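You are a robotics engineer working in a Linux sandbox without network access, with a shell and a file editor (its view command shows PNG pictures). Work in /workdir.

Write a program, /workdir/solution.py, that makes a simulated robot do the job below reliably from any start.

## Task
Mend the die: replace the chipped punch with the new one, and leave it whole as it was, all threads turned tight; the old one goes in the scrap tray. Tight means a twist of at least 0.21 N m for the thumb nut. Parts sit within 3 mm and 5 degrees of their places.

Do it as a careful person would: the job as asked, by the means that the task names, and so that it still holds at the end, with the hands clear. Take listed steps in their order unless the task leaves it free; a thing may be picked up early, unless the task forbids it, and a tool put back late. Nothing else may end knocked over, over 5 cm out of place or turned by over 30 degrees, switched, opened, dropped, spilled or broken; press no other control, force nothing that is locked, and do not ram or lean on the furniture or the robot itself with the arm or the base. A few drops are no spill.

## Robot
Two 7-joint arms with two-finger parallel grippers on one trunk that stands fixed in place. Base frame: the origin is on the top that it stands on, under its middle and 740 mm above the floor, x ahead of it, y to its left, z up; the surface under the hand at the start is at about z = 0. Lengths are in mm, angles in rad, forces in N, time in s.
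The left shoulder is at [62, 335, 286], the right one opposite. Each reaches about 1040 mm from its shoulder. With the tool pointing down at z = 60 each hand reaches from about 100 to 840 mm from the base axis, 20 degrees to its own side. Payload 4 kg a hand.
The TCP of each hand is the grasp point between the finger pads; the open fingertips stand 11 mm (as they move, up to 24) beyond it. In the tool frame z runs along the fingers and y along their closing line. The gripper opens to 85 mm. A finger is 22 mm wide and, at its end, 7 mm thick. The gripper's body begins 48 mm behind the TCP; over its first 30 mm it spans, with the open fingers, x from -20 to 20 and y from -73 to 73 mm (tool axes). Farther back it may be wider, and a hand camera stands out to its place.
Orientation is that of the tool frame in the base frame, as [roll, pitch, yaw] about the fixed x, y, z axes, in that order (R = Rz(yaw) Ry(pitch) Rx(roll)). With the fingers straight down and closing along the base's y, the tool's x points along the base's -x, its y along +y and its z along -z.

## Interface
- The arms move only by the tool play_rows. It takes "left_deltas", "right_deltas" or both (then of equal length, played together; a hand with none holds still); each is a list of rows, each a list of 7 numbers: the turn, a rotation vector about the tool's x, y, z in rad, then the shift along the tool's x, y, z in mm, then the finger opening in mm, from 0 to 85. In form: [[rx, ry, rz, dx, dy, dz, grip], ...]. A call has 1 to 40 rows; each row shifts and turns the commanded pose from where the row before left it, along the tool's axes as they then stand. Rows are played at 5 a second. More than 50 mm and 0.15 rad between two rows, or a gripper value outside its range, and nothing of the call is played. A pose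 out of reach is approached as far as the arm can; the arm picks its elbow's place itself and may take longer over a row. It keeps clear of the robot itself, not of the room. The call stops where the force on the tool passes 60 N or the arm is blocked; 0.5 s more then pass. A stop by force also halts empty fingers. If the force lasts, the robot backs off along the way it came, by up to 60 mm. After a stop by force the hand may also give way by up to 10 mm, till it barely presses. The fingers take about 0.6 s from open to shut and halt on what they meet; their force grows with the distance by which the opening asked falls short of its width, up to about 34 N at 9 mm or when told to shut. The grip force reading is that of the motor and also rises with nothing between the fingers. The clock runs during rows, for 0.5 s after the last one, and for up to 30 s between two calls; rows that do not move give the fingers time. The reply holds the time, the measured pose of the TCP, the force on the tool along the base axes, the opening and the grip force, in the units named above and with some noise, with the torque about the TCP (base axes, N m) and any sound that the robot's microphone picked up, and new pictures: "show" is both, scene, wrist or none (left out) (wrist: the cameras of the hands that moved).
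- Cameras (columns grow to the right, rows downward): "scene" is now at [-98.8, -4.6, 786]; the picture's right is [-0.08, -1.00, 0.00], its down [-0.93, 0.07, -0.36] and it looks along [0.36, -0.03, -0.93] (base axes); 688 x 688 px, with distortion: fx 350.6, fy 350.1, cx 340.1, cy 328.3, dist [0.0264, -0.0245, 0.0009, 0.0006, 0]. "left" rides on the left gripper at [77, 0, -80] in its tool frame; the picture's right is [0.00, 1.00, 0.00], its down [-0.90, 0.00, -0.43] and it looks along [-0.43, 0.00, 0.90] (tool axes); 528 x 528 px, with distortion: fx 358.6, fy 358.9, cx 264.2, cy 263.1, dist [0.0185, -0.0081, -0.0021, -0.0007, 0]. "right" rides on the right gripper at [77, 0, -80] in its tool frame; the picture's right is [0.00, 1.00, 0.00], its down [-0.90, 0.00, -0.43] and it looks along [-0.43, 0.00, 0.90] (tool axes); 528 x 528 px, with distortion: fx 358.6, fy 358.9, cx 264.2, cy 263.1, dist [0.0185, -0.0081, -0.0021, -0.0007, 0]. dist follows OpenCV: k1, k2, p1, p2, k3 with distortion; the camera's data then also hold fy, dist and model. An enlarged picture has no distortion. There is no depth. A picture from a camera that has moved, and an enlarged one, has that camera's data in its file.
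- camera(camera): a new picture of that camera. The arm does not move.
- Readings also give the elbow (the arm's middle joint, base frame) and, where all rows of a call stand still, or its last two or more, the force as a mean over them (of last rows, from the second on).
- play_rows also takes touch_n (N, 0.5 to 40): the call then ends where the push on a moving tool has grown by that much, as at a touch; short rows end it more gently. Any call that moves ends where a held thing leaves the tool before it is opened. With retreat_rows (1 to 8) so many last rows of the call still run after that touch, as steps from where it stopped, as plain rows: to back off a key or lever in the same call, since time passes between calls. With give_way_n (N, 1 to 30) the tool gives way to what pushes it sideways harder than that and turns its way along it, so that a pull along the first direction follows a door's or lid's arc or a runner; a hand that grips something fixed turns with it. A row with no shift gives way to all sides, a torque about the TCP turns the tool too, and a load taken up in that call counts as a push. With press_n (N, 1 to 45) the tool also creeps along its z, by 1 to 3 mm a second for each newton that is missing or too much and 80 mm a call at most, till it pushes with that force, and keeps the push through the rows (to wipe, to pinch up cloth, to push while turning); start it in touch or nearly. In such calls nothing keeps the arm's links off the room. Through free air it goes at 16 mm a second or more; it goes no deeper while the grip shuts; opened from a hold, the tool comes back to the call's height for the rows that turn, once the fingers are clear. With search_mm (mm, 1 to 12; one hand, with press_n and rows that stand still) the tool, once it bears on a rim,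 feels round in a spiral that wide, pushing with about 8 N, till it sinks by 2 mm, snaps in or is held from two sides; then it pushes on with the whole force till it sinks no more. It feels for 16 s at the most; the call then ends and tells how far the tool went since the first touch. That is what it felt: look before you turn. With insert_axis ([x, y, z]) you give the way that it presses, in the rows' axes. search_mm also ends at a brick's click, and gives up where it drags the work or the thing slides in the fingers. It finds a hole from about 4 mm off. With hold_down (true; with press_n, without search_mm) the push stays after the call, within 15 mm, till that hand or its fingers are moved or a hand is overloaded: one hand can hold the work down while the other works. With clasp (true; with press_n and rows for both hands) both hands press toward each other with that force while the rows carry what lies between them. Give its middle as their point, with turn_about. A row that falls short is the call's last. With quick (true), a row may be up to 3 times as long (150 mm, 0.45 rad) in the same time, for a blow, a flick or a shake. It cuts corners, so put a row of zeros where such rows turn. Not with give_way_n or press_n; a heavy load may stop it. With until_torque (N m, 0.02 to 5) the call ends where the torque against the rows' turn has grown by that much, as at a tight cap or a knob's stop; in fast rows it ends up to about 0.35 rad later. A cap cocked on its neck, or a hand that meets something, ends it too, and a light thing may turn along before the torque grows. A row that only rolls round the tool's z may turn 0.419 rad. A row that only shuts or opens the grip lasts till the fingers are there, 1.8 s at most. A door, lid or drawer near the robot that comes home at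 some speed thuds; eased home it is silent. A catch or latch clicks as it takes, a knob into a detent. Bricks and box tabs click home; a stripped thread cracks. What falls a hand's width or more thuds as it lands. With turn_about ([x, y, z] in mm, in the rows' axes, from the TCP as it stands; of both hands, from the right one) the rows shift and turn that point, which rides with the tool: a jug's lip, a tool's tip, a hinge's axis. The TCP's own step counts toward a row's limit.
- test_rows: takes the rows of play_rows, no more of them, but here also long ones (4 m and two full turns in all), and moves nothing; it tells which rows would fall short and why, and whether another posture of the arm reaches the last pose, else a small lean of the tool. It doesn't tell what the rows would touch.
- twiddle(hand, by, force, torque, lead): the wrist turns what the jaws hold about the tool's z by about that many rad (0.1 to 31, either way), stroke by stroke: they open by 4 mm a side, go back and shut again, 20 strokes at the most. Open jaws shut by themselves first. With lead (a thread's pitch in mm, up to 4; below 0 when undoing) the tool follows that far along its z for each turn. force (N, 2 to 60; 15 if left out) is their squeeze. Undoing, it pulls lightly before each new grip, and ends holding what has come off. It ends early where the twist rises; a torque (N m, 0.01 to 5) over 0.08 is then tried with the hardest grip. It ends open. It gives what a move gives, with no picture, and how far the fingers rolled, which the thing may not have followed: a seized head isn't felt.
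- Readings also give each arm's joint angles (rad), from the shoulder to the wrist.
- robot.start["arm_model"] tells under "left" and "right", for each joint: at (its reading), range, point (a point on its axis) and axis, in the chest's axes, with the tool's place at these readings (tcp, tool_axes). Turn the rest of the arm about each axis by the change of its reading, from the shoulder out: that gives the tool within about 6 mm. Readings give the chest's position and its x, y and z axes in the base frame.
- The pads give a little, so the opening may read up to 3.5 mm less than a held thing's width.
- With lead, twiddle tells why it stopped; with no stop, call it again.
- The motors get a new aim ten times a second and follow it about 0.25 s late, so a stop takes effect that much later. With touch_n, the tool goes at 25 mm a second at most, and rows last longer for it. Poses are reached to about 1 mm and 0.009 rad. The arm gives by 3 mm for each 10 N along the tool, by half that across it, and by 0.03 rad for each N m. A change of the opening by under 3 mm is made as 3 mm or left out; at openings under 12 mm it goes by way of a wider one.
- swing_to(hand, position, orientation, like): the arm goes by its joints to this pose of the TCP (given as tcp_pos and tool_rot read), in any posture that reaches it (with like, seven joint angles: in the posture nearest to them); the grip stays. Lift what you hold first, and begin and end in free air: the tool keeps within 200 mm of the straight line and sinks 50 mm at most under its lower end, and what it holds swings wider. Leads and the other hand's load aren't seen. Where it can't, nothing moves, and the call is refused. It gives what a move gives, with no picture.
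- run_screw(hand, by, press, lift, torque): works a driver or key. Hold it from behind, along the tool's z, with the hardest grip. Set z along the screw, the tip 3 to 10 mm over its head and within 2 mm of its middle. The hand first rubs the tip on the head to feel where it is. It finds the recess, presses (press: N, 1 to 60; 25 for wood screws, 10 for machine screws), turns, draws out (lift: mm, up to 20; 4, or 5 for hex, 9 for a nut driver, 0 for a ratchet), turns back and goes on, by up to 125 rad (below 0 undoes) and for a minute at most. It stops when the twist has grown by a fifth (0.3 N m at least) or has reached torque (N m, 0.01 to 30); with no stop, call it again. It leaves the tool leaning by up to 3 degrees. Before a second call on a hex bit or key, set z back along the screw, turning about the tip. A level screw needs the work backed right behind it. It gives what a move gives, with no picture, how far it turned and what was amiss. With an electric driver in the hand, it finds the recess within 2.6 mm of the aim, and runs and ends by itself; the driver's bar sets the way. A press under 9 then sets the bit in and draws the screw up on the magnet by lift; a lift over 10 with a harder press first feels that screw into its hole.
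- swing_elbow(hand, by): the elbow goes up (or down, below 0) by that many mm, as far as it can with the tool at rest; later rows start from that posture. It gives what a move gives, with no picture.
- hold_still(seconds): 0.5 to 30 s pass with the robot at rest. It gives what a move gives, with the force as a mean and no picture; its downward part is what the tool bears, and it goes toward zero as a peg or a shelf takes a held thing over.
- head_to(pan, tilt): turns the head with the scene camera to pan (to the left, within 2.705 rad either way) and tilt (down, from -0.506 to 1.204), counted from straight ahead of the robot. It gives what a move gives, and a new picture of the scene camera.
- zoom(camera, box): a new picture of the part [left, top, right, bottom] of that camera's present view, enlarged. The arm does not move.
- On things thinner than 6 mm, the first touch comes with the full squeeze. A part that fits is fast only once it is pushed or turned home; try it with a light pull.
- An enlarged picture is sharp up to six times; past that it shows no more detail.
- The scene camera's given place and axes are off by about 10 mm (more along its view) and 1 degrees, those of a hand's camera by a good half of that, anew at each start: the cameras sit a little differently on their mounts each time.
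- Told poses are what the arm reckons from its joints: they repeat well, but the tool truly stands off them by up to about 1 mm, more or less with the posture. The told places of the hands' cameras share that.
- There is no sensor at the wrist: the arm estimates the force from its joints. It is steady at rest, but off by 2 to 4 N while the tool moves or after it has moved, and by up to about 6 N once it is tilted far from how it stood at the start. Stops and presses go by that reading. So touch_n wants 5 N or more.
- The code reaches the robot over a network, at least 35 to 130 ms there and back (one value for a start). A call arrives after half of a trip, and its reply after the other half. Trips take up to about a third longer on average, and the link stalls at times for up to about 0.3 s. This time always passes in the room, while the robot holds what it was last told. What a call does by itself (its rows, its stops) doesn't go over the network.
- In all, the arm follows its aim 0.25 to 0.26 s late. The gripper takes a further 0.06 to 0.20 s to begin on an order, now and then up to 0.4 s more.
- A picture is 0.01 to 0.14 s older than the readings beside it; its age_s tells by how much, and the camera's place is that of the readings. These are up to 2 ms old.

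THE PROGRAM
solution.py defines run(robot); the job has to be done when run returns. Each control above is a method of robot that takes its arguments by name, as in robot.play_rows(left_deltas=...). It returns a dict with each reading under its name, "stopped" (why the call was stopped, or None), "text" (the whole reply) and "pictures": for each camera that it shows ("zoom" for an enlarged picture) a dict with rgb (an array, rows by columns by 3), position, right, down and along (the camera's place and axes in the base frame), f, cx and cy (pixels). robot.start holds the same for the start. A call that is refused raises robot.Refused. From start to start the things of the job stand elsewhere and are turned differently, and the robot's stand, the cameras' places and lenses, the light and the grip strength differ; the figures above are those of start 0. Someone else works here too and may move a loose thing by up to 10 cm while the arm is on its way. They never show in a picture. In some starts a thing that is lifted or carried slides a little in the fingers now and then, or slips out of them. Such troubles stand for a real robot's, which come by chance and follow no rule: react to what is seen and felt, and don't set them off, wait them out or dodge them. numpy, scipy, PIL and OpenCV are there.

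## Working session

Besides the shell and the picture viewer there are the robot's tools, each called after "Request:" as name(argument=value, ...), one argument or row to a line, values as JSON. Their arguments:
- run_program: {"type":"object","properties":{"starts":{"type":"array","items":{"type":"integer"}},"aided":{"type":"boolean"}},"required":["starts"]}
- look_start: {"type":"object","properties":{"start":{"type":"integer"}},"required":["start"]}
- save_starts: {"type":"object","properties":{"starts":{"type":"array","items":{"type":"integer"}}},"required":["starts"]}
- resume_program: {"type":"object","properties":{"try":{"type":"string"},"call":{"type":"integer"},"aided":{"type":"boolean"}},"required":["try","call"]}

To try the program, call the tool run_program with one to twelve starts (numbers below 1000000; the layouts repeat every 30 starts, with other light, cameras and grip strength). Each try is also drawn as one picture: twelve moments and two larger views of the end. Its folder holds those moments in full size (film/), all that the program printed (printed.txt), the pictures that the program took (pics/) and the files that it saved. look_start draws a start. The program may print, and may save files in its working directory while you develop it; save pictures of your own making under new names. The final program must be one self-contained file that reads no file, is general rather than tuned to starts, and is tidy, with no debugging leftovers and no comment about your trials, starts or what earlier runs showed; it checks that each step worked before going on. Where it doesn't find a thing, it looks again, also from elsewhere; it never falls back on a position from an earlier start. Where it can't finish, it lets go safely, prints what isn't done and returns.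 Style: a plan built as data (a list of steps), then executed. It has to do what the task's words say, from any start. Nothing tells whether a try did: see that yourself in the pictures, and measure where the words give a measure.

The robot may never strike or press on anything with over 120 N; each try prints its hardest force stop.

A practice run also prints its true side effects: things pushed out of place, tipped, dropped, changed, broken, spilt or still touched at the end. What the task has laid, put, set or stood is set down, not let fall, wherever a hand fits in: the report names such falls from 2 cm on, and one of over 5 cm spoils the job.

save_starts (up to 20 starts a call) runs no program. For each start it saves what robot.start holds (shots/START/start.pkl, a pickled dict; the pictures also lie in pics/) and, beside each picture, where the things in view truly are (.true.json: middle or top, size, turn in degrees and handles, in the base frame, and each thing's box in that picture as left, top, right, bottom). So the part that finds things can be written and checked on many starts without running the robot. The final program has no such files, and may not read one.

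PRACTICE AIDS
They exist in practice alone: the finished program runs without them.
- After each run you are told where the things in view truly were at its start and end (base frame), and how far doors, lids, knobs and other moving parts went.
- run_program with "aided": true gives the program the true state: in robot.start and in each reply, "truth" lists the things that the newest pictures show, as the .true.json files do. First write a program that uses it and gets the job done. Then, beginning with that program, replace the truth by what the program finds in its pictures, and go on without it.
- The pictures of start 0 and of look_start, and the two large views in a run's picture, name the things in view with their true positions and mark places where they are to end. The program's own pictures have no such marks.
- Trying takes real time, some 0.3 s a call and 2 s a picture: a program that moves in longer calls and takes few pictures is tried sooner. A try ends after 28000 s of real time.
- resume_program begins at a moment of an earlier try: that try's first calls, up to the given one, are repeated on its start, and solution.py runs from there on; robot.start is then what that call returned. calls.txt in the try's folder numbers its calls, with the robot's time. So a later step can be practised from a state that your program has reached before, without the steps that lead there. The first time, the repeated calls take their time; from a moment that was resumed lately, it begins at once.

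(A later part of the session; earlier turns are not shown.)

```bash
cd /workdir; cat dev/mock.py; cat dev/replay.py; cat dev/harvest.py; cat dev/t6.py
```

```text
exec(open('/workdir/dev/vlib.py').read())
import copy
LAY=pickle.load(open('/workdir/dev/layouts.pkl','rb'))
PAINT={'die':[((60,70,105),(35,45,80)),((40,50,60),(30,40,50)),((150,150,150),(70,90,80))]+[((110,110,110),(60,65,60))]*2+[((120,120,120),(90,100,90))]*2+[((175,175,175),(90,95,90))]*2,
 'backing plate':[((15,90,170),(10,60,110))],'shank plate':[((25,25,35),(15,45,40)),((150,150,150),(70,80,70))],
 'first nut':[((170,130,10),(70,80,10))],'second nut':[((170,130,10),(70,80,10))],
 'new punch':[((190,140,10),(70,80,10))]*3,'chipped punch':[((190,15,15),(130,8,8))]+[((30,30,30),(25,25,25))]*2,
 'scrap tray':[None,((160,8,18),(120,8,14))]+[((190,12,22),(130,8,14))]*4,'rack':[((230,225,210),(140,140,130)),((170,170,170),(100,100,100))],
 'leaflet':[((190,185,175),(120,120,110)),None]}
class Refused(Exception): pass
class Mock:
    Refused=Refused
    def __init__(s,seed,trouble=0,verbose=False):
        s.rng=r=np.random.default_rng(seed); st=start_of(seed); T=truth_of(seed); L=LAY[seed%30]; s.t=0; s.log=[]; s.calls=Counter(); s.trouble=trouble; s.verbose=verbose
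        s.chain={h:Chain(st['arm_model'][h],st['chest position']) for h in('left','right')}
        s.q={h:np.array(st[h+'_joint angles']) for h in s.chain}; s.cmd={h:s.chain[h].forward(s.q[h])[0] for h in s.chain}; s.told=dict(s.cmd)
        s.gap={h:85. for h in s.chain}; s.held={h:None for h in s.chain}; s.tq={h:0 for h in s.chain}; s.terr={h:r.normal(0,.4,3) for h in s.chain}
        s.pic={c:{k:v for k,v in p.items() if k not in('dist','fy')} for c,p in st['pictures'].items()}
        s.mount={h:inv(pose(st[h+'_tcp_pos'],Rotation.from_euler('xyz',st[h+'_tool_rot']).as_matrix()))@camera_pose(s.pic[h]) for h in s.chain}
        s.cerr={c:pose(r.normal(0,1,3)*np.array([5,5,9])*k,turn(r.normal(0,.01,3)*k)) for c,k in(('scene',1),('left',.55),('right',.55))}
        a=1.2; s.scene=pose((-98,0,786),np.column_stack([[0,-1,0],[-np.sin(a),0,-np.cos(a)],[np.cos(a),0,-np.sin(a)]]))
        s.b=b=Bench([c.points[0]*(1,1,0) for c in s.chain.values()])
        def at(n): t=T[n]; return flat(*t.get('centre',t.get('top'))[:2],np.radians(t['yaw']))
        b.die.pose=at('die base'); b.tray.pose=at('scrap tray'); off=pose((b.die.pose-L['die'])[:3,3])
        b.new_punch.pose=at('punch') if 'punch' in T else flat(200,-400)
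        if T.get('punch',{}).get('tilt',0)>10: b.new_punch.pose=flat(-14,156,np.radians(160))@pose((-22,0,0))@PUNCH_LYING
        b.rack.pose=off@L['rack']; b.leaflet.pose=off@L['leaflet']; b.top=Thing('mat',(Solid(*L['top'][:2],-400,400),),off@L['top'][2])
        b.walls=[Thing('wall',(Solid(600,3000,-500,2000,x=310),),off@w) for w in L['walls']]
        for t in b.things: t.found=True
        for t in b.fixtures: t.doubt=0
        s.h={n:0. for n in b.nuts}; s.wound={n:.3 for n in b.nuts}; s.moved=False; s.slipat=r.integers(150,900) if trouble&2 else -1; s.carry=0
        s.start=dict(st); s.start.update(s.reply())
    def note(s,m):
        if not s.log or s.log[-1][1][:30]!=m[:30]:
            s.log.append((round(s.t),m))
            if s.verbose: print('   MOCK %.0f %s'%(s.t,m))
    def true(s,h,T=None): return pose(s.terr[h])@(s.told[h] if T is None else T)
    def reply(s,stopped=None,text=''):
        r=dict(t=s.t,stopped=stopped,text=text,pictures={})
        for h in s.chain:
            T=s.told[h]; r[h+'_tcp_pos']=T[:3,3].round(1); r[h+'_tool_rot']=Rotation.from_matrix(T[:3,:3]).as_euler('xyz').round(3)
            r[h+'_finger_gap']=s.gap[h]; r[h+'_joint angles']=s.q[h].round(3); r[h+'_ft_torque']=[0,0,s.tq[h]+s.rng.normal(0,.01)]; r[h+'_contact_force']=[0,0,0]; r[h+'_grip_force']=0
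        if 'pictures' in getattr(s,'_keep',{}): pass
        return r if s.t else {k:v for k,v in r.items() if k!='pictures'}
    def ik(s,h,q,T,n=3):
        c=s.chain[h]
        for _ in range(n): q=np.clip(c.toward(q,T)[0],*c.limits.T)
        return q,c.toward(q,T)[1]
    def hits(s,h,q,T):
        b=s.b; hand=hand_balls(s.gap[h]); p=s.held[h]
        links=s.chain[h].balls(q,np.zeros((0,4)))[3:]; B=np.vstack([links,balls_at(s.true(h,T),hand)])
        out=[('bench',(B[:,2]-B[:,3]).min())]+[(t.name,(t.distance(B[:,:3])-B[:,3]).min()) for t in b.things+b.fixtures+b.walls if t is not p]
        o='left' if h=='right' else 'right'; O=s.chain[o].balls(s.q[o],hand_balls(s.gap[o]))
        out.append(('other arm',(norm(B[:,None,:3]-O[:,:3],axis=-1)-B[:,3:]-O[:,3]).min()))
        return min(out,key=lambda e:e[1])
    def floor(s,p,P):
        b=s.b; D=inv(b.die.pose)@P
        if abs(D[0,3])<80 and abs(D[1,3])<48 and P[2,2]>.9:
            pts=np.array([[-52,0,0],[52,0,0.]]) if p.body.width else np.zeros((1,3))
            e=min(norm((placed(D,pts)-placed(p.seat@spun(k),pts))[:,:2],axis=-1).max() for k in(0,np.pi))
            if p.body.width: return p.seat[2,3] if e<1 or(e<3 and D[2,3]<92) else 93 if e<3 else 115
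            if p in b.nuts: return p.seat[2,3] if e<.9 or(e<3 and D[2,3]<114) else 115
            return 40 if e<2.5 or(e<4 and D[2,3]<68) else 70
        Y=inv(b.tray.pose)@P
        low=0 if P[2,2]>.9 else 2.5 if p.body.flanks else 14.7
        return low+(4 if abs(Y[0,3])<60 and abs(Y[1,3])<45 else 0)
    def threaded(s,p): return p in s.h and p.carrier is s.b.die
    def test_rows(s,**k):
        s.calls['test']+=1; s.t+=.1; (key,rows),=k.items(); h=key[:-7]; T=s.cmd[h]; q=s.q[h]; assert 0<len(rows)<=40
        for i,r in enumerate(rows):
            n=int(max(norm(r[:3])/.2,norm(r[3:6])/50))+1
            for j in range(1,n+1):
                q,e=s.ik(h,q,T@pose(np.array(r[3:6])*j/n,turn(np.array(r[:3])*j/n)),2)
                if e>.005: return s.reply(text='would fall short: row %d'%i)
            T=T@pose(r[3:6],turn(r[:3]))
        return s.reply(text='every row is in reach')
    def release(s,h,slip=False):
        p=s.held[h]; s.held[h]=None; s.tq[h]=0; b=s.b
        if s.threaded(p): return
        P=p.pose.copy(); z=s.floor(p,P); fall=P[2,3]-z
        if fall>12 and not slip: s.note('FALL %s %.0f'%(p.name,fall))
        yaw=heading(P)-np.pi/2
        if P[2,2]>.997 and not(slip and p.body.flanks) or not p.body.flanks or z>20: P=flat(*P[:2,3],yaw,z)
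        else:
            s.note('lies %s'%p.name); P=flat(*P[:2,3],bearing(P[:3,2]) if not slip else s.rng.uniform(0,6),4*(z>3))@PUNCH_LYING
        p.carrier=None; p.local=P
        if z>20:
            p.hand_over(b.die)
            if abs(z-p.seat[2,3])<.1: p.local=pose(p.seat[:3,3]+np.r_[s.rng.normal(0,.3,2),0]*(p not in s.h),spun(np.pi*(abs(wrapped(heading(p.local)-np.pi/2))>1.5 and p.body.width>0))[:3,:3])
            else: s.note('MISPLACED %s'%p.name)
            if p in s.h: s.h[p]=THREAD; s.wound[p]=0
        elif z>3 and z<7: p.hand_over(b.tray)
    def fingers(s,h,g):
        p=s.held[h]
        if p and g>p.breadth: s.release(h)
        elif p: return
        if g<s.gap[h]:
            for p in s.b.things[4:]:
                c=placed(inv(s.true(h)),p.centre[None])[0]
                if abs(c[0])<14 and abs(c[1])<(s.gap[h]-p.breadth)/2+.5 and 2<c[2]<fingertip(p.breadth)+2 and g<p.breadth:
                    s.held[h]=p; s.gap[h]=p.breadth
                    if abs(c[1])>1.5 or abs(c[0])>2 and p.carrier is s.b.die and s.told[h][2,2]<-.99: s.note('OFFGRIP %s %s'%(p.name,c))
                    if not s.threaded(p):
                        me=s; 
                        class C: known=True; pose=property(lambda _:me.true(h))
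                        p.hand_over(C()); p.local=pose((0,-c[1],0))@p.local
                    return
        s.gap[h]=g
    def play_rows(s,touch_n=None,until_torque=None,**k):
        s.calls['play']+=1; (key,rows),=k.items(); h=key[:-7]; b=s.b; stopped=None; s.t+=.6
        if not 0<len(rows)<=40: raise Refused('rows')
        for r in rows:
            if norm(r[3:6])>50 or norm(r[:3])>(.419 if norm(r[:2])==0 and norm(r[3:6])==0 else .15 if norm(r[:2])>0 else .21): raise AssertionError('long row %s'%r)
        for r in rows:
            r=np.array(r,float); s.t+=max(.2,norm(r[3:6])/25*bool(touch_n))
            if abs(r[6]-s.gap[h])>1 and not(s.held[h] and r[6]<s.gap[h]): s.t+=.6; s.fingers(h,r[6])
            if not r[:6].any(): continue
            n=int(norm(r[3:6])/.7)+1 if touch_n else 1; T0=s.cmd[h]
            for j in range(1,n+1):
                T=T0@pose(r[3:6]*j/n,turn(r[:3]*j/n)); p=s.held[h]
                q,e=s.ik(h,s.q[h],T,2 if n>1 else 3)
                if e>.005: s.note('SHORT %s %.3f'%(h,e)); stopped='blocked'; break
                if p and s.threaded(p):
                    if s.h[p]>=THREAD-1e-6 and abs(r[2])<1e-2 and T[2,3]>s.told[h][2,3]+.2:
                        me=s
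                        class C: known=True; pose=property(lambda _:me.true(h))
                        p.hand_over(C())
                    elif touch_n and T[2,3]>s.told[h][2,3]: stopped='touch'; break
                    else:
                        a=r[2]/n
                        if s.h[p]<=0 and(a>0 or s.wound[p]>0): s.wound[p]=np.clip(s.wound[p]+1.6*a,0,.3+.1*(s.b.die.pose[0,3]%2)); s.tq[h]=s.wound[p]*(a>0)
                        else: s.h[p]=np.clip(s.h[p]-a*LEAD,0,THREAD)
                        p.local=pose((*p.seat[:2,3],98+s.h[p]))
                        if until_torque and s.tq[h]>.1: stopped='torque'
                elif p:
                    P=s.true(h,T)@p.local; z=s.floor(p,P)
                    if P[2,3]<z-.3 and P[2,3]<p.pose[2,3]-1e-3:
                        if not touch_n: s.note('RAM %s %.0f %.0f'%(p.name,P[2,3],z))
                        elif z>p.seat[2,3]+1 and z>20: s.note('blocked %s'%p.name)
                        stopped='touch'; break
                    stopped=s.carrying(h,p,P,not touch_n)
                if j==n or touch_n:
                    name,d=s.hits(h,q,T)
                    if d<-.3 and touch_n and d<s.hits(h,s.q[h],s.told[h])[1]: s.note('touch %s'%name); stopped='touch'; break
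                    if d<-1: s.note('HIT %s %s %.0f'%(h,name,d))
                s.q[h],s.told[h],s.cmd[h]=q,T,T
                if stopped: break
            if stopped: s.cmd[h]=s.told[h]; break
            s.mover(h)
        return s.reply(stopped)
    def swing_to(s,hand,position,orientation,like):
        s.calls['swing']+=1; h=hand; b=s.b; G=pose(position,Rotation.from_euler('xyz',orientation).as_matrix())
        q1,e=s.ik(h,np.array(like)+s.rng.normal(0,.03)*np.array([1,0,1,0,0,0,0]),G,6)
        if e>.003: raise Refused('no posture')
        q0=s.q[h]; n=int(np.abs(q1-q0).max()/.04)+1; s.t+=.5+np.abs(q1-q0).max()/.33
        for j in range(1,n+1):
            q=q0+(q1-q0)*j/n; T=s.chain[h].forward(q)[0]; p=s.held[h]; stopped=None
            if p: stopped=s.carrying(h,p,s.true(h,T)@p.local,j%3==0)
            name,d=s.hits(h,q,T)
            if d<-1: s.note('HIT %s %s %.0f'%(h,name,d))
            s.q[h],s.told[h],s.cmd[h]=q,T,T
            if stopped: return s.reply(stopped)
            s.mover(h)
        return s.reply()
    def carrying(s,h,p,P,free):
        b=s.b; z=s.floor(p,P); B=balls_at(P,p.balls())
        if z<20 or P[2,3]>118:
            for t in b.things+b.fixtures+b.walls:
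                if t is not p and (t.distance(B[:,:3])-B[:,3]).min()<-3: s.note('LOADHIT %s %s'%(p.name,t.name))
        if p.pose[2,3]>125 and free:
            s.carry+=1
            if s.carry*8>=s.slipat>0 and z<20: s.slipat=-1; s.note('slip out %s'%p.name); s.release(h,True); s.gap[h]=0; return 'the held thing left'
            elif s.trouble&2 and s.rng.random()<.03: s.note('slide %s'%p.name); c=pose(placed(inv(s.true(h)),p.centre[None])[0]); p.local=nudge(c,np.array([s.rng.normal(0,1.5),0,abs(s.rng.normal(0,1.5)),0,s.rng.normal(0,.04),0]))@p.local
    def mover(s,h):
        b=s.b
        if s.trouble&1 and not s.moved:
            t=[b.new_punch,b.tray,b.die][int(s.b.top.pose[0,3])%3]
            if norm((s.told[h][:3,3]-t.centre)[:2])<150 and 180<s.told[h][2,3]<300:
                s.moved=True; P=t.pose
                for _ in range(200):
                    t.pose=flat(*s.rng.uniform(-70,70,2))@P@spun(s.rng.normal(0,.2))
                    pts=placed(t.pose,grid(*(np.linspace(-.5,.5,5)*k for k in(t.body.length,t.breadth)),[10]))
                    if b.top.distance(pts).max()<-5 and min(o.distance(pts).min() for o in b.besides(*b.group(t),b.old_punch))>25: break
                else: t.pose=P
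                s.note('moved %s %s'%(t.name,(t.pose-P)[:2,3]))
    def head_to(s,pan,tilt):
        s.t+=2; r=s.reply(); r['pictures']={'scene':s.picture('scene',None)}; return r
    def zoom(s,camera,box):
        s.calls['zoom']+=1; s.t+=.15; r=s.reply(); r['pictures']={'zoom':s.picture(camera,box)}; return r
    def picture(s,c,box):
        p=s.pic[c]; N=len(p['rgb']); told=s.scene if c=='scene' else s.told[c]@s.mount[c]
        C=(told if c=='scene' else s.true(c)@s.mount[c])@s.cerr[c]
        out=dict(position=told[:3,3],right=told[:3,0],down=told[:3,1],along=told[:3,2],f=p['f'],cx=p['cx'],cy=p['cy'],rgb=p['rgb'])
        if box is None: return out
        assert 0<=box[0]<box[2]<=N and 0<=box[1]<box[3]<=N,box
        k=N/(box[2]-box[0]); f=p['f']*k; cx=(p['cx']+.5-box[0])*k-.5; cy=(p['cy']+.5-box[1])*k-.5
        u,v=np.meshgrid((np.arange(N,dtype=np.float32)-cx)/f,(np.arange(N,dtype=np.float32)-cy)/f)
        D=(np.dstack([u,v,np.ones_like(u)])@C[:3,:3].T).astype(np.float32); E=C[:3,3]; b=s.b
        Z=np.where(D[...,2]<-1e-3,-E[2]/np.minimum(D[...,2],-1e-3),1e5).astype(np.float32)
        F=inv(b.top.pose); d=D@F[:2,:3].T.astype(np.float32); e=placed(F,E[None])[0]
        d=np.maximum(np.abs(e[0]+Z*d[...,0])-b.top.body.length/2,np.abs(e[1]+Z*d[...,1])-b.top.body.width/2)
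        im=np.array([(25,130,95),(200,200,195),(10,50,12)],np.uint8)[(d>0)*1+(d>20)]
        for w in b.walls:
            n=w.pose[:3,0]; t=((w.pose[:3,3]-E)@n+10)/np.maximum(D@n.astype(np.float32),1e-6); m=t<Z; Z[m]=t[m]; im[m]=(170,168,160)
        Ci=inv(C)
        def window(P):
            L=placed(Ci,P)
            if L[:,2].max()<5: return None
            if L[:,2].min()<5: return slice(0,N),slice(0,N)
            px=L[:,:2]/L[:,2:]*f+[cx,cy]; lo=np.clip(px.min(0)-1,0,N).astype(int); hi=np.clip(px.max(0)+2,0,N).astype(int)
            return None if (hi<=lo).any() else(slice(lo[1],hi[1]),slice(lo[0],hi[0]))
        for t in b.things+b.fixtures:
            P=t.pose; Pi=inv(P)
            for i,so in enumerate(t.solids):
                col=PAINT[t.name][i] if t.name in PAINT else((60,60,75),(50,50,65)) if t.name!='column' else((170,170,170),(150,150,150))
                if col is None: continue
                half=np.array([so.length,so.width or so.length,so.top-so.bottom])/2; mid=np.array([so.x,so.y,(so.top+so.bottom)/2])
                W=window(placed(P,mid+grid(*[[-1,1]]*3)*half))
                if W is None: continue
                o=(placed(Pi,E[None])[0]-mid).astype(np.float32); dd=D[W]@Pi[:3,:3].T.astype(np.float32)+1e-9; dx,dy,dz=dd[...,0],dd[...,1],dd[...,2]
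                za,zb=(-half[2]-o[2])/dz,(half[2]-o[2])/dz; z0,z1=np.minimum(za,zb),np.maximum(za,zb)
                if so.width:
                    xa,xb,ya,yb=(-half[0]-o[0])/dx,(half[0]-o[0])/dx,(-half[1]-o[1])/dy,(half[1]-o[1])/dy
                    t0=np.maximum(np.minimum(xa,xb),np.minimum(ya,yb)); t1=np.minimum(np.maximum(xa,xb),np.maximum(ya,yb))
                else:
                    A=dx*dx+dy*dy; B=(o[0]*dx+o[1]*dy)/A; Q=B*B-(o[0]**2+o[1]**2-half[0]**2)/A; R=np.sqrt(np.maximum(Q,0)); t0,t1=-B-R,np.where(Q>0,-B+R,-1e9)
                tt=np.maximum(t0,z0); m=(tt<np.minimum(t1,z1))&(tt>1)&(tt<Z[W]); x,y=o[0]+tt*dx,o[1]+tt*dy
                top=m&(z0>=t0)&(dz<0)&((np.abs(x)<half[0]-so.bevel)&(np.abs(y)<half[1]-so.bevel) if so.width else np.hypot(x,y)<half[0]-so.bevel)
                Z[W][m]=tt[m]; im[W][m]=col[1]; im[W][top]=col[0]
                for hx,hd in so.holes: im[W][top&(np.hypot(x-hx,y)<hd/2)]=(60,60,55) if t.name=='shank plate' else(25,25,20)
        for h in s.chain:
            for x in np.vstack([s.chain[h].balls(s.q[h],np.zeros((0,4)))*[1,1,1,.85],balls_at(s.true(h),hand_balls(s.gap[h]))*[1,1,1,.95]]):
                L=placed(Ci,x[None,:3])[0]
                if L[2]>x[3]+5:
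                    W=window(x[:3]+grid(*[[-1,1]]*3)*x[3]*.8) if L[2]>1.5*x[3]+6 else None
                    if W is None: continue
                    dd=D[W]; A=(dd*dd).sum(-1); B=dd@(x[:3]-E).astype(np.float32)/A; Q=B*B-(L@L-x[3]**2)/A; tt=B-np.sqrt(np.maximum(Q,0)); m=(Q>0)&(tt<Z[W]); Z[W][m]=tt[m]; im[W][m]=(12,12,12) if x[3]<35 else(180,180,180)
        out.update(f=f,cx=cx,cy=cy,rgb=im); s.last=im; return out
    def verdict(s):
        b=s.b; bad=[p.name for p in b.plates+[b.new_punch] if p.carrier is not b.die or norm((p.local-p.seat)[:3,3])>2 or(p.body.width and p.local[0,0]<0)]
        bad+=[n.name for n in b.nuts if n.carrier is not b.die or s.h[n]>0 or s.wound[n]<.21]+['old']*(b.old_punch.carrier is not b.tray)
        return bad
if __name__=='__main__':
    import io,contextlib,traceback
    verbose='-v' in sys.argv; tr=int(next((a[2:] for a in sys.argv if a.startswith('-t')),0))
    for seed in [int(a) for a in sys.argv[1:] if a[0]!='-']:
        m=Mock(seed,tr,verbose); t0=time.time(); buf=io.StringIO()
        try:
            with contextlib.redirect_stdout(sys.stdout if verbose else buf): run(m)
        except Exception: print(traceback.format_exc()[-1500:])
        mis=[l.strip() for l in buf.getvalue().splitlines() if l.startswith('  ')]
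        print(seed,'BAD' if m.verdict() else 'ok',m.verdict()[:2],'t %.0f real %.0f'%(m.t,time.time()-t0),dict(m.calls),m.log[:8],mis[:5],flush=True)
        if verbose: sheet([m.last],1)
"""usage: exec(open('dev/replay.py').read()); G,rb=load('runs/012_start1'); patch G; rb.play(until)"""
import sys,pickle,glob,os,re,time,numpy as np,cv2,copy
np.set_printoptions(precision=2,suppress=True,linewidth=200)
class Refused(Exception): pass
class End(BaseException): pass
def records(d):
    R=[]; f=open(d+'/rec.pkl','rb')
    while True:
        try: R.append(pickle.load(f))
        except EOFError: break
    files=sorted(glob.glob(d+'/pics/*.png'),key=lambda p:(int(os.path.basename(p).split('_')[0]),p)); i=0
    for name,k,r in R:
        if isinstance(r,dict):
            for c in sorted(r['pictures']):
                assert files[i].endswith(c+'.png'),(files[i],c); r['pictures'][c]['file']=files[i]; i+=1
    return R
def loaded(r):
    r=dict(r); P={}
    for c,p in r['pictures'].items():
        rgb=np.ascontiguousarray(cv2.imread(p['file'])[...,::-1]); assert int(rgb.sum())==p['rgb'][1]; P[c]={**p,'rgb':rgb}
    r['pictures']=P; return r
class Replay:
    Refused=Refused
    def __init__(s,d,until=10**9):
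        s.R=records(d); s.n=0; s.start=loaded(s.R[0][2]); s.until=until; s.truth={}; s.diverged=None
    def __getattr__(s,name):
        def call(**k):
            if s.n>=s.until or s.n+1>=len(s.R): raise End()
            nm,kk,r=s.R[s.n+1]
            if nm!=name: print('DIVERGED at',s.n+1,nm,name); raise End()
            s.n+=1
            if isinstance(r,str): raise Refused(r)
            s.truth=r.get('truth',s.truth); return loaded(r)
        return call
def load(d,until=10**9,current=False):
    src=''.join(open(f).read() for f in sorted(glob.glob('/workdir/src/[a-z]_*.py'))) if current else open(d+'/solution.py').read().split('# ---- DEV RECORDER')[0]
    import types; m=types.ModuleType('sol'); sys.modules['sol']=m; open('/tmp/replay_src.py','w').write(src); exec(compile(src,'/tmp/replay_src.py','exec'),m.__dict__)
    rb=Replay(d,until); m.print=lambda *a:print('[%d]'%rb.n,*a)
    v=open('/workdir/dev/vlib.py').read(); exec('import pickle,json\n'+v[v.index('def undist'):],m.__dict__)
    J=m.Job.__init__
    def init(s,r): J(s,r); rb.__dict__['job']=s
    m.Job.__init__=init
    return m,rb
def play(m,rb):
    try: m.run(rb)
    except End: pass
def wrap(obj,name,after):
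    f=getattr(obj,name)
    def g(*a,**k):
        r=f(*a,**k); after(r,*a,**k); return r
    setattr(obj,name,g)
"""harvest the views of a run with the beliefs before and after each: data/<run>.pkl"""
exec(open('/workdir/dev/replay.py').read())
def snap(b):
    return dict(things={t.name:dict(pose=t.pose.copy(),known=t.known,doubt=t.doubt,carrier=None if t.carrier is None else t.carrier.name) for t in b.things},
        top=None if b.top is None else(b.top.body.length,b.top.body.width,b.top.pose),walls=[w.pose for w in b.walls],columns=[f.pose[:3,3] for f in b.fixtures[2:4]])
for d in sys.argv[1:]:
    m,rb=load(d); m.print=lambda *a:None; out=[]
    def v(r,shop,cam,*a):
        fn=[]; f=sys._getframe(2)
        while f and f.f_code.co_name!='perform': fn.append(f.f_code.co_name); f=f.f_back
        p=rb.R[rb.n][2]['pictures']['zoom']
        out.append(dict(n=rb.n,cam=cam.name,pic=p,corr=cam.correction.copy(),doubt=cam.doubt,balls=np.vstack([x.balls() for x in shop.arms]),fn='<'.join(fn),before=snap(shop.bench),truth=rb.truth,tool=cam.arm.pose if cam.arm else None))
    wrap(m.Shop,'view',v)
    c=m.Link.call
    def call(s,*a,**k):
        if out and 'after' not in out[-1]: out[-1]['after']=snap(rb.job.bench)
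        return c(s,*a,**k)
    m.Link.call=call
    play(m,rb); out[-1].setdefault('after',snap(rb.job.bench))
    pickle.dump(out,open('/workdir/data/'+os.path.basename(d)+'.pkl','wb')); print(d,len(out))
exec(open('/workdir/dev/vlib.py').read())
import collections
NAME={'die':'die base','new punch':'punch','first nut':'thumb nut','second nut':'thumb nut'}
def err(t,truth):
    c=[x for x in truth if x['name']==NAME.get(t.name,t.name) and 'centre' in x]
    if not c: return None
    p=t.pose[:3,3] if t.upright else t.pose[:3,3]+22*t.pose[:3,2]
    return min(norm(p[:2]-x['centre'][:2])+(abs(wrapped(heading(t.pose)-np.pi/2-np.radians(x['yaw']),np.pi))*60 if t.body.width else 0) for x in c)
if __name__=='__main__':
  rng=np.random.default_rng(0); S=collections.defaultdict(list); ims=[]; k=int(sys.argv[1])
  for run in sys.argv[2:]:
    for e in dataset(run)[::k]:
        if e['cam']=='scene' or e['doubt']>2: continue
        b=bench_of(e['after']); v=view_of(e)
        for t in b.things:
            if not t.known or t.carrier is not None or t.name in('leaflet','rack'): continue
            g=b.group(t); o=b.besides(*g); d=err(t,e['truth']); P=t.local.copy()
            if d is None or d>5 or exposure(v,t,o)<(.6 if t is not b.die else .15): continue
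            sc=b.match(t,v,7); S[t.name,'pos'].append(sc); S[t.name,'posbare'].append(colouring(v,g,o,'mat'))
            if sc<.55: ims.append(cv2.putText(cv2.resize(draw(v,g,o),(400,400)),'POS %d %s %.2f c%.2f'%(e['n'],t.name,sc,colouring(v,g,o)),(5,20),0,.55,(255,255,0),2))
            for _ in range(2):
                a=rng.uniform(0,7); r=rng.uniform(10,70); t.local=flat(r*np.cos(a),r*np.sin(a))@P@spun(rng.normal(0,.2))
                sc=b.match(t,v,7); d=err(t,e['truth'])
                if d>6:
                    S[t.name,'neg'].append(sc)
                    if sc>.4: ims.append(cv2.putText(cv2.resize(draw(v,g,o),(400,400)),'NEG %d %s %.2f d%.0f'%(e['n'],t.name,sc,d),(5,20),0,.55,(255,255,0),2))
            t.local=P
  for kk,x in sorted(S.items()): print(kk,len(x),np.percentile(x,[0,5,50,95,100]))
  print(len(ims))
  if ims: sheet(ims[::1+len(ims)//12][:12],4)
```

View /workdir/m.png

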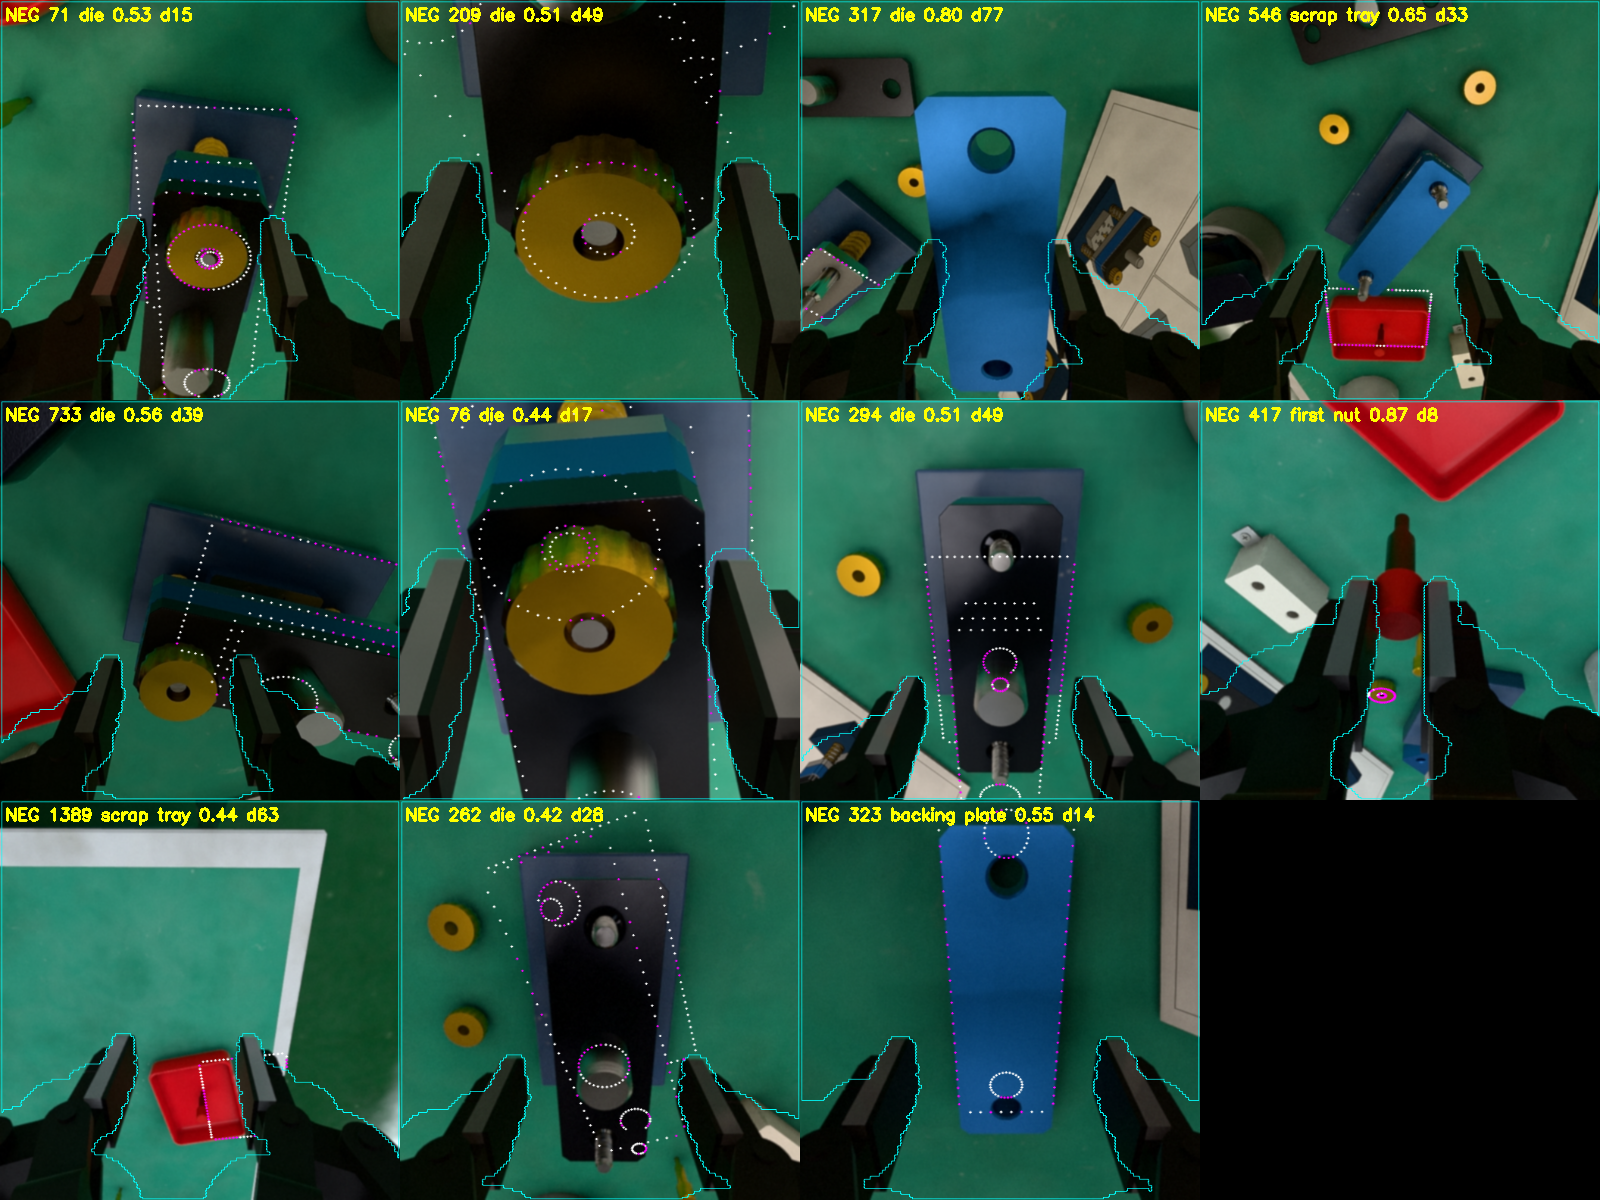

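```bash
cd /workdir; grep -l twiddle runs/*/calls.txt; grep -h twiddle runs/*/calls.txt | cut -c1-220 | head -20; grep -n screw_down runs/012_start0/log.txt | tail -75 | cut -c1-200
```

```text
runs/005_start0/calls.txt
runs/006_start0/calls.txt
38 84.8 s twiddle
40 156.3 s twiddle
38 84.8 s twiddle
40 156.3 s twiddle
42 225.9 s twiddle
43 288.1 s twiddle
44 341.7 s twiddle
1019:999 t1484.4 R2443 play_rows [play<twist<screw_down<put_on] r [241.7, 47.0, 128.1] rot [3.14, -0.0, 1.26] F [1.9, 1.0, -0.7] tz 0.17 gap 29.2 gf 33.9  
1020:1000 t1485.4 R2445 play_rows [play<open<screw_down<put_on] r [241.6, 46.9, 128.0] rot [3.14, -0.0, 1.26] F [1.4, 1.1, -0.5] tz 0.22 gap 43.7 gf 0.1  
1021:1001 t1486.7 R2446 play_rows [play<twist<screw_down<put_on] r [241.6, 46.9, 128.1] rot [3.14, -0.0, 1.26] F [1.4, 1.1, -0.5] tz 0.23 gap 43.7 gf 0.0  
1022:1002 t1486.7 R2446 test_rows [accepts<free_roll<wind_up<screw_down] every row is in reach  
1023:1003 t1491.5 R2448 play_rows [play<roll<wind_up<screw_down] r [241.5, 46.9, 127.7] rot [-3.14, 0.0, -1.32] F [2.3, -0.3, -0.7] tz 0.15 gap 43.7 gf 0.0  
1025:1005 t1491.5 R2449 zoom [view<measure<wind_up<screw_down] right [145, 246, 362, 463]  
1028:1008 t1493.9 R2452 test_rows [accepts<free_roll<wind_up<screw_down] every row is in reach  
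1029:1009 t1495.5 R2453 play_rows [play<twist<screw_down<put_on] r [240.6, 46.9, 127.6] rot [-3.14, 0.0, -1.32] F [1.4, -0.9, -0.9] tz 0.12 gap 43.7 gf 0.0  
1030:1010 t1497.3 R2457 play_rows [play<shut<screw_down<put_on] r [241.7, 47.1, 127.7] rot [3.14, 0.0, -1.32] F [3.8, 0.9, 0.8] tz 0.12 gap 29.2 gf 33.8  
1031:1011 t1498.3 R2461 play_rows [play<shut<screw_down<put_on] r [241.7, 47.1, 127.7] rot [3.14, 0.0, -1.32] F [3.9, 0.9, 0.8] tz 0.13 gap 29.2 gf 33.5  
1032:1012 t1503.8 R2480 play_rows [play<roll<screw_down<put_on] r [241.6, 46.7, 127.2] rot [3.14, 0.0, 2.19] F [3.3, -1.1, -0.7] tz 0.18 gap 29.2 gf 33.6 stopped in row 15 (right hand): the torque gre
1033:1013 t1505.0 R2483 play_rows [play<twist<screw_down<put_on] r [241.6, 46.7, 127.2] rot [3.14, 0.0, 2.19] F [2.4, -0.7, -0.6] tz 0.17 gap 29.2 gf 33.9  
1034:1014 t1506.1 R2485 play_rows [play<open<screw_down<put_on] r [241.6, 46.8, 127.2] rot [3.14, 0.0, 2.19] F [2.0, -0.4, -0.6] tz 0.2 gap 43.2 gf 0.1  
1035:1015 t1507.3 R2486 play_rows [play<twist<screw_down<put_on] r [241.6, 46.7, 127.2] rot [3.14, 0.0, 2.19] F [2.0, -0.4, -0.6] tz 0.2 gap 43.2 gf 0.0  
1036:1016 t1507.3 R2486 test_rows [accepts<free_roll<wind_up<screw_down] every row is in reach  
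1037:1017 t1511.2 R2488 play_rows [play<roll<wind_up<screw_down] r [242.1, 46.5, 127.3] rot [3.14, 0.0, -1.29] F [1.0, 0.0, -0.2] tz 0.14 gap 43.2 gf 0.2  
1039:1019 t1511.2 R2489 zoom [view<measure<wind_up<screw_down] right [148, 247, 363, 462]  
1041:1021 t1512.6 R2489 test_rows [accepts<free_roll<wind_up<screw_down] every row is in reach  
1042:1022 t1514.0 R2490 play_rows [play<twist<screw_down<put_on] r [240.1, 47.4, 127.4] rot [-3.14, -0.01, -1.29] F [1.2, -0.1, -0.7] tz 0.09 gap 43.2 gf 0.0  
1043:1023 t1515.2 R2492 play_rows [play<shut<screw_down<put_on] r [241.5, 47.7, 127.5] rot [-3.14, -0.0, -1.3] F [4.6, 0.3, 0.4] tz -0.05 gap 29.7 gf 32.9  
1044:1024 t1516.3 R2495 play_rows [play<shut<screw_down<put_on] r [241.4, 47.7, 127.5] rot [-3.14, -0.0, -1.3] F [4.5, 0.3, 0.3] tz -0.05 gap 29.7 gf 33.4  
1045:1025 t1518.6 R2502 play_rows [play<roll<screw_down<put_on] r [241.9, 47.6, 127.4] rot [-3.14, 0.0, -2.14] F [1.0, -0.1, -1.0] tz 0.22 gap 29.7 gf 33.5 stopped in row 5 (right hand): the torque gr
1046:1026 t1519.8 R2506 play_rows [play<twist<screw_down<put_on] r [241.9, 47.6, 127.4] rot [-3.14, 0.0, -2.14] F [0.6, -0.1, -1.0] tz 0.24 gap 29.7 gf 33.8  
1047:1027 t1520.9 R2508 play_rows [play<open<screw_down<put_on] r [241.9, 47.6, 127.3] rot [-3.14, 0.0, -2.14] F [0.4, -0.1, -1.0] tz 0.24 gap 42.8 gf 0.1  
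1048:1028 t1522.1 R2508 play_rows [play<twist<screw_down<put_on] r [241.9, 47.6, 127.3] rot [-3.14, 0.0, -2.14] F [0.4, -0.1, -1.0] tz 0.24 gap 42.8 gf 0.1  
1049:1029 t1522.1 R2508 test_rows [accepts<free_roll<wind_up<screw_down] every row is in reach  
1050:1030 t1524.1 R2509 play_rows [play<roll<wind_up<screw_down] r [241.8, 47.8, 127.4] rot [-3.14, 0.0, -1.33] F [1.5, 0.8, 0.3] tz 0.14 gap 42.8 gf 0.1  
1052:1032 t1524.1 R2510 zoom [view<measure<wind_up<screw_down] right [148, 242, 362, 456]  
1057:1037 t1528.8 R2513 test_rows [accepts<free_roll<wind_up<screw_down] every row is in reach  
1058:1038 t1530.2 R2513 play_rows [play<twist<screw_down<put_on] r [240.8, 47.7, 127.2] rot [3.14, -0.0, -1.33] F [2.2, 0.6, -1.1] tz 0.18 gap 42.8 gf 0.1  
1059:1039 t1531.4 R2516 play_rows [play<shut<screw_down<put_on] r [241.5, 47.6, 127.2] rot [3.14, -0.0, -1.33] F [3.9, 0.6, -1.1] tz 0.13 gap 29.2 gf 33.7  
1060:1040 t1532.5 R2519 play_rows [play<shut<screw_down<put_on] r [241.4, 47.6, 127.2] rot [3.14, -0.0, -1.33] F [4.0, 0.7, -1.2] tz 0.13 gap 29.2 gf 33.7  
1061:1041 t1542.8 R2556 play_rows [play<roll<screw_down<put_on] r [241.2, 47.6, 126.0] rot [3.14, -0.0, -1.05] F [0.2, 0.1, -1.0] tz 0.24 gap 29.2 gf 33.9  
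1062:1042 t1544.1 R2561 play_rows [play<twist<screw_down<put_on] r [241.2, 47.6, 126.0] rot [3.14, -0.0, -1.05] F [0.4, 0.0, -1.2] tz 0.21 gap 29.2 gf 34.0  
1063:1043 t1545.1 R2563 play_rows [play<open<screw_down<put_on] r [241.2, 47.6, 126.0] rot [3.14, -0.0, -1.05] F [0.5, 0.0, -1.4] tz 0.2 gap 43.2 gf 0.1  
1064:1044 t1546.3 R2563 play_rows [play<twist<screw_down<put_on] r [241.2, 47.6, 126.0] rot [3.14, -0.0, -1.05] F [0.4, 0.0, -1.4] tz 0.21 gap 43.2 gf 0.2  
1065:1045 t1546.3 R2563 test_rows [accepts<free_roll<wind_up<screw_down] every row is in reach  
1066:1046 t1553.5 R2567 play_rows [play<roll<wind_up<screw_down] r [240.9, 47.6, 124.9] rot [3.14, -0.0, -1.33] F [1.5, 0.6, -0.2] tz 0.16 gap 43.2 gf 0.0  
1068:1048 t1553.5 R2568 zoom [view<measure<wind_up<screw_down] right [143, 244, 362, 463]  
1073:1053 t1558.1 R2570 test_rows [accepts<free_roll<wind_up<screw_down] every row is in reach  
1074:1054 t1559.5 R2571 play_rows [play<twist<screw_down<put_on] r [240.5, 46.2, 126.5] rot [3.14, 0.0, -1.34] F [1.4, -0.2, -1.2] tz -0.07 gap 43.2 gf 0.1  
1075:1055 t1561.1 R2574 play_rows [play<shut<screw_down<put_on] r [241.7, 46.5, 126.7] rot [-3.14, 0.0, -1.34] F [3.7, 0.0, -0.6] tz 0.01 gap 29.9 gf 33.7  
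1076:1056 t1562.1 R2578 play_rows [play<shut<screw_down<put_on] r [241.7, 46.5, 126.7] rot [-3.14, 0.0, -1.34] F [3.7, -0.1, -0.6] tz 0.0 gap 29.9 gf 33.9  
1077:1057 t1563.2 R2582 play_rows [play<roll<screw_down<put_on] r [241.6, 46.5, 126.7] rot [-3.14, 0.0, -1.58] F [2.5, -0.4, -0.2] tz 0.25 gap 29.9 gf 33.5 stopped in row 3 (right hand): the torque gr
1078:1058 t1564.5 R2587 play_rows [play<twist<screw_down<put_on] r [241.6, 46.5, 126.7] rot [-3.14, 0.0, -1.57] F [1.6, -0.2, -0.4] tz 0.25 gap 29.9 gf 34.0  
1079:1059 t1565.5 R2589 play_rows [play<open<screw_down<put_on] r [241.6, 46.5, 126.6] rot [-3.14, 0.0, -1.57] F [0.9, -0.2, -0.7] tz 0.28 gap 42.8 gf 0.0  
1080:1060 t1566.7 R2590 play_rows [play<twist<screw_down<put_on] r [241.6, 46.5, 126.7] rot [-3.14, 0.0, -1.57] F [1.0, 0.0, -0.7] tz 0.29 gap 42.8 gf 0.0  
1081:1061 t1566.7 R2590 test_rows [accepts<free_roll<wind_up<screw_down] every row is in reach  
1082:1062 t1568.1 R2590 play_rows [play<roll<wind_up<screw_down] r [241.4, 46.4, 127.1] rot [-3.14, 0.0, -1.28] F [2.7, 0.0, -1.0] tz 0.12 gap 42.8 gf 0.0  
1084:1064 t1568.1 R2592 zoom [view<measure<wind_up<screw_down] right [148, 245, 360, 457]  
1089:1069 t1572.6 R2594 test_rows [accepts<free_roll<wind_up<screw_down] every row is in reach  
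1090:1070 t1574.0 R2594 play_rows [play<twist<screw_down<put_on] r [240.2, 46.9, 127.1] rot [3.13, -0.0, -1.28] F [1.4, 0.2, -0.5] tz 0.08 gap 42.8 gf 0.0  
1091:1071 t1575.2 R2598 play_rows [play<shut<screw_down<put_on] r [241.6, 46.9, 127.4] rot [3.14, 0.0, -1.28] F [5.5, 2.0, -0.6] tz 0.14 gap 29.2 gf 33.3  
1092:1072 t1576.3 R2602 play_rows [play<shut<screw_down<put_on] r [241.6, 46.9, 127.4] rot [3.14, 0.0, -1.28] F [5.5, 1.9, -0.6] tz 0.14 gap 29.2 gf 33.7  
1093:1073 t1585.8 R2641 play_rows [play<roll<screw_down<put_on] r [241.5, 46.8, 125.9] rot [3.14, -0.0, -1.0] F [5.3, 1.9, 0.6] tz 0.06 gap 29.2 gf 33.9  
1094:1074 t1587.0 R2646 play_rows [play<twist<screw_down<put_on] r [241.5, 46.8, 125.9] rot [3.14, -0.0, -1.0] F [5.3, 2.1, 0.7] tz 0.07 gap 29.2 gf 33.7  
1095:1075 t1588.5 R2650 play_rows [play<open<screw_down<put_on] r [241.4, 46.7, 125.8] rot [3.14, -0.0, -1.0] F [1.5, 0.0, 0.7] tz 0.06 gap 43.2 gf 0.1  
1096:1076 t1589.7 R2651 play_rows [play<twist<screw_down<put_on] r [241.5, 46.8, 125.8] rot [3.14, -0.0, -1.0] F [1.6, 0.0, 0.7] tz 0.05 gap 43.2 gf 0.1  
1097:1077 t1589.7 R2651 test_rows [accepts<free_roll<wind_up<screw_down] every row is in reach  
1098:1078 t1596.9 R2654 play_rows [play<roll<wind_up<screw_down] r [239.7, 46.3, 125.8] rot [3.13, -0.0, -1.28] F [1.8, -0.1, -0.9] tz 0.2 gap 43.2 gf 0.1  
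1100:1080 t1596.9 R2656 zoom [view<measure<wind_up<screw_down] right [140, 246, 355, 461]  
1102:1082 t1598.4 R2656 test_rows [accepts<free_roll<wind_up<screw_down] every row is in reach  
1103:1083 t1599.8 R2657 play_rows [play<twist<screw_down<put_on] r [240.0, 47.4, 125.0] rot [-3.14, -0.0, -1.28] F [1.5, -1.2, 0.6] tz 0.23 gap 43.2 gf 0.1  
1104:1084 t1601.3 R2661 play_rows [play<shut<screw_down<put_on] r [241.3, 47.9, 125.3] rot [-3.14, -0.0, -1.28] F [3.2, 0.6, -0.1] tz 0.24 gap 29.9 gf 33.9  
1105:1085 t1602.3 R2664 play_rows [play<shut<screw_down<put_on] r [241.3, 47.9, 125.3] rot [-3.14, -0.0, -1.28] F [3.1, 0.5, -0.1] tz 0.23 gap 29.9 gf 34.0  
1106:1086 t1609.1 R2691 play_rows [play<roll<screw_down<put_on] r [240.5, 47.6, 123.7] rot [-3.14, 0.0, -0.62] F [2.1, 0.3, -0.2] tz -0.11 gap 28.8 gf 33.1 stopped in row 30 (right hand): the torque g
1107:1087 t1610.3 R2696 play_rows [play<twist<screw_down<put_on] r [240.5, 47.6, 123.7] rot [-3.14, 0.0, -0.61] F [2.2, 0.0, -0.3] tz 0.03 gap 28.8 gf 33.7  
1108:1088 t1611.3 R2700 play_rows [play<roll<screw_down<put_on] r [240.2, 47.8, 123.7] rot [-3.14, 0.0, -0.66] F [2.2, -1.1, -0.9] tz 0.69 gap 29.2 gf 33.8  
1109:1089 t1612.6 R2705 play_rows [play<twist<screw_down<put_on] r [240.2, 47.9, 123.7] rot [-3.14, 0.0, -0.67] F [2.0, -0.7, -1.0] tz 0.39 gap 29.2 gf 33.9  
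1110:1090 t1613.6 R2710 play_rows [play<roll<screw_down<put_on] r [240.2, 48.0, 123.7] rot [-3.14, 0.0, -0.73] F [3.0, -1.7, 0.7] tz 0.78 gap 29.2 gf 33.7  
1111:1091 t1614.8 R2715 play_rows [play<twist<screw_down<put_on] r [240.2, 48.0, 123.7] rot [3.14, 0.0, -0.74] F [2.6, -1.0, 1.4] tz 0.64 gap 29.2 gf 33.7  
1112:1092 t1616.1 R2718 play_rows [play<open<screw_down<put_on] r [240.2, 48.0, 123.6] rot [-3.14, 0.0, -0.75] F [2.6, -0.3, 0.4] tz 0.18 gap 43.2 gf 0.0  
1113:1093 t1617.3 R2718 play_rows [play<twist<screw_down<put_on] r [240.2, 48.0, 123.6] rot [-3.14, 0.0, -0.75] F [2.7, -0.3, 0.5] tz 0.18 gap 43.2 gf 0.0  
1114:1094 t1617.3 R2719 zoom [view<locate<measure<screw_down] right [42, 12, 527, 497]  
1115:1095 t1617.3 R2719 zoom [view<measure<screw_down<put_on] right [144, 243, 361, 460]  
```

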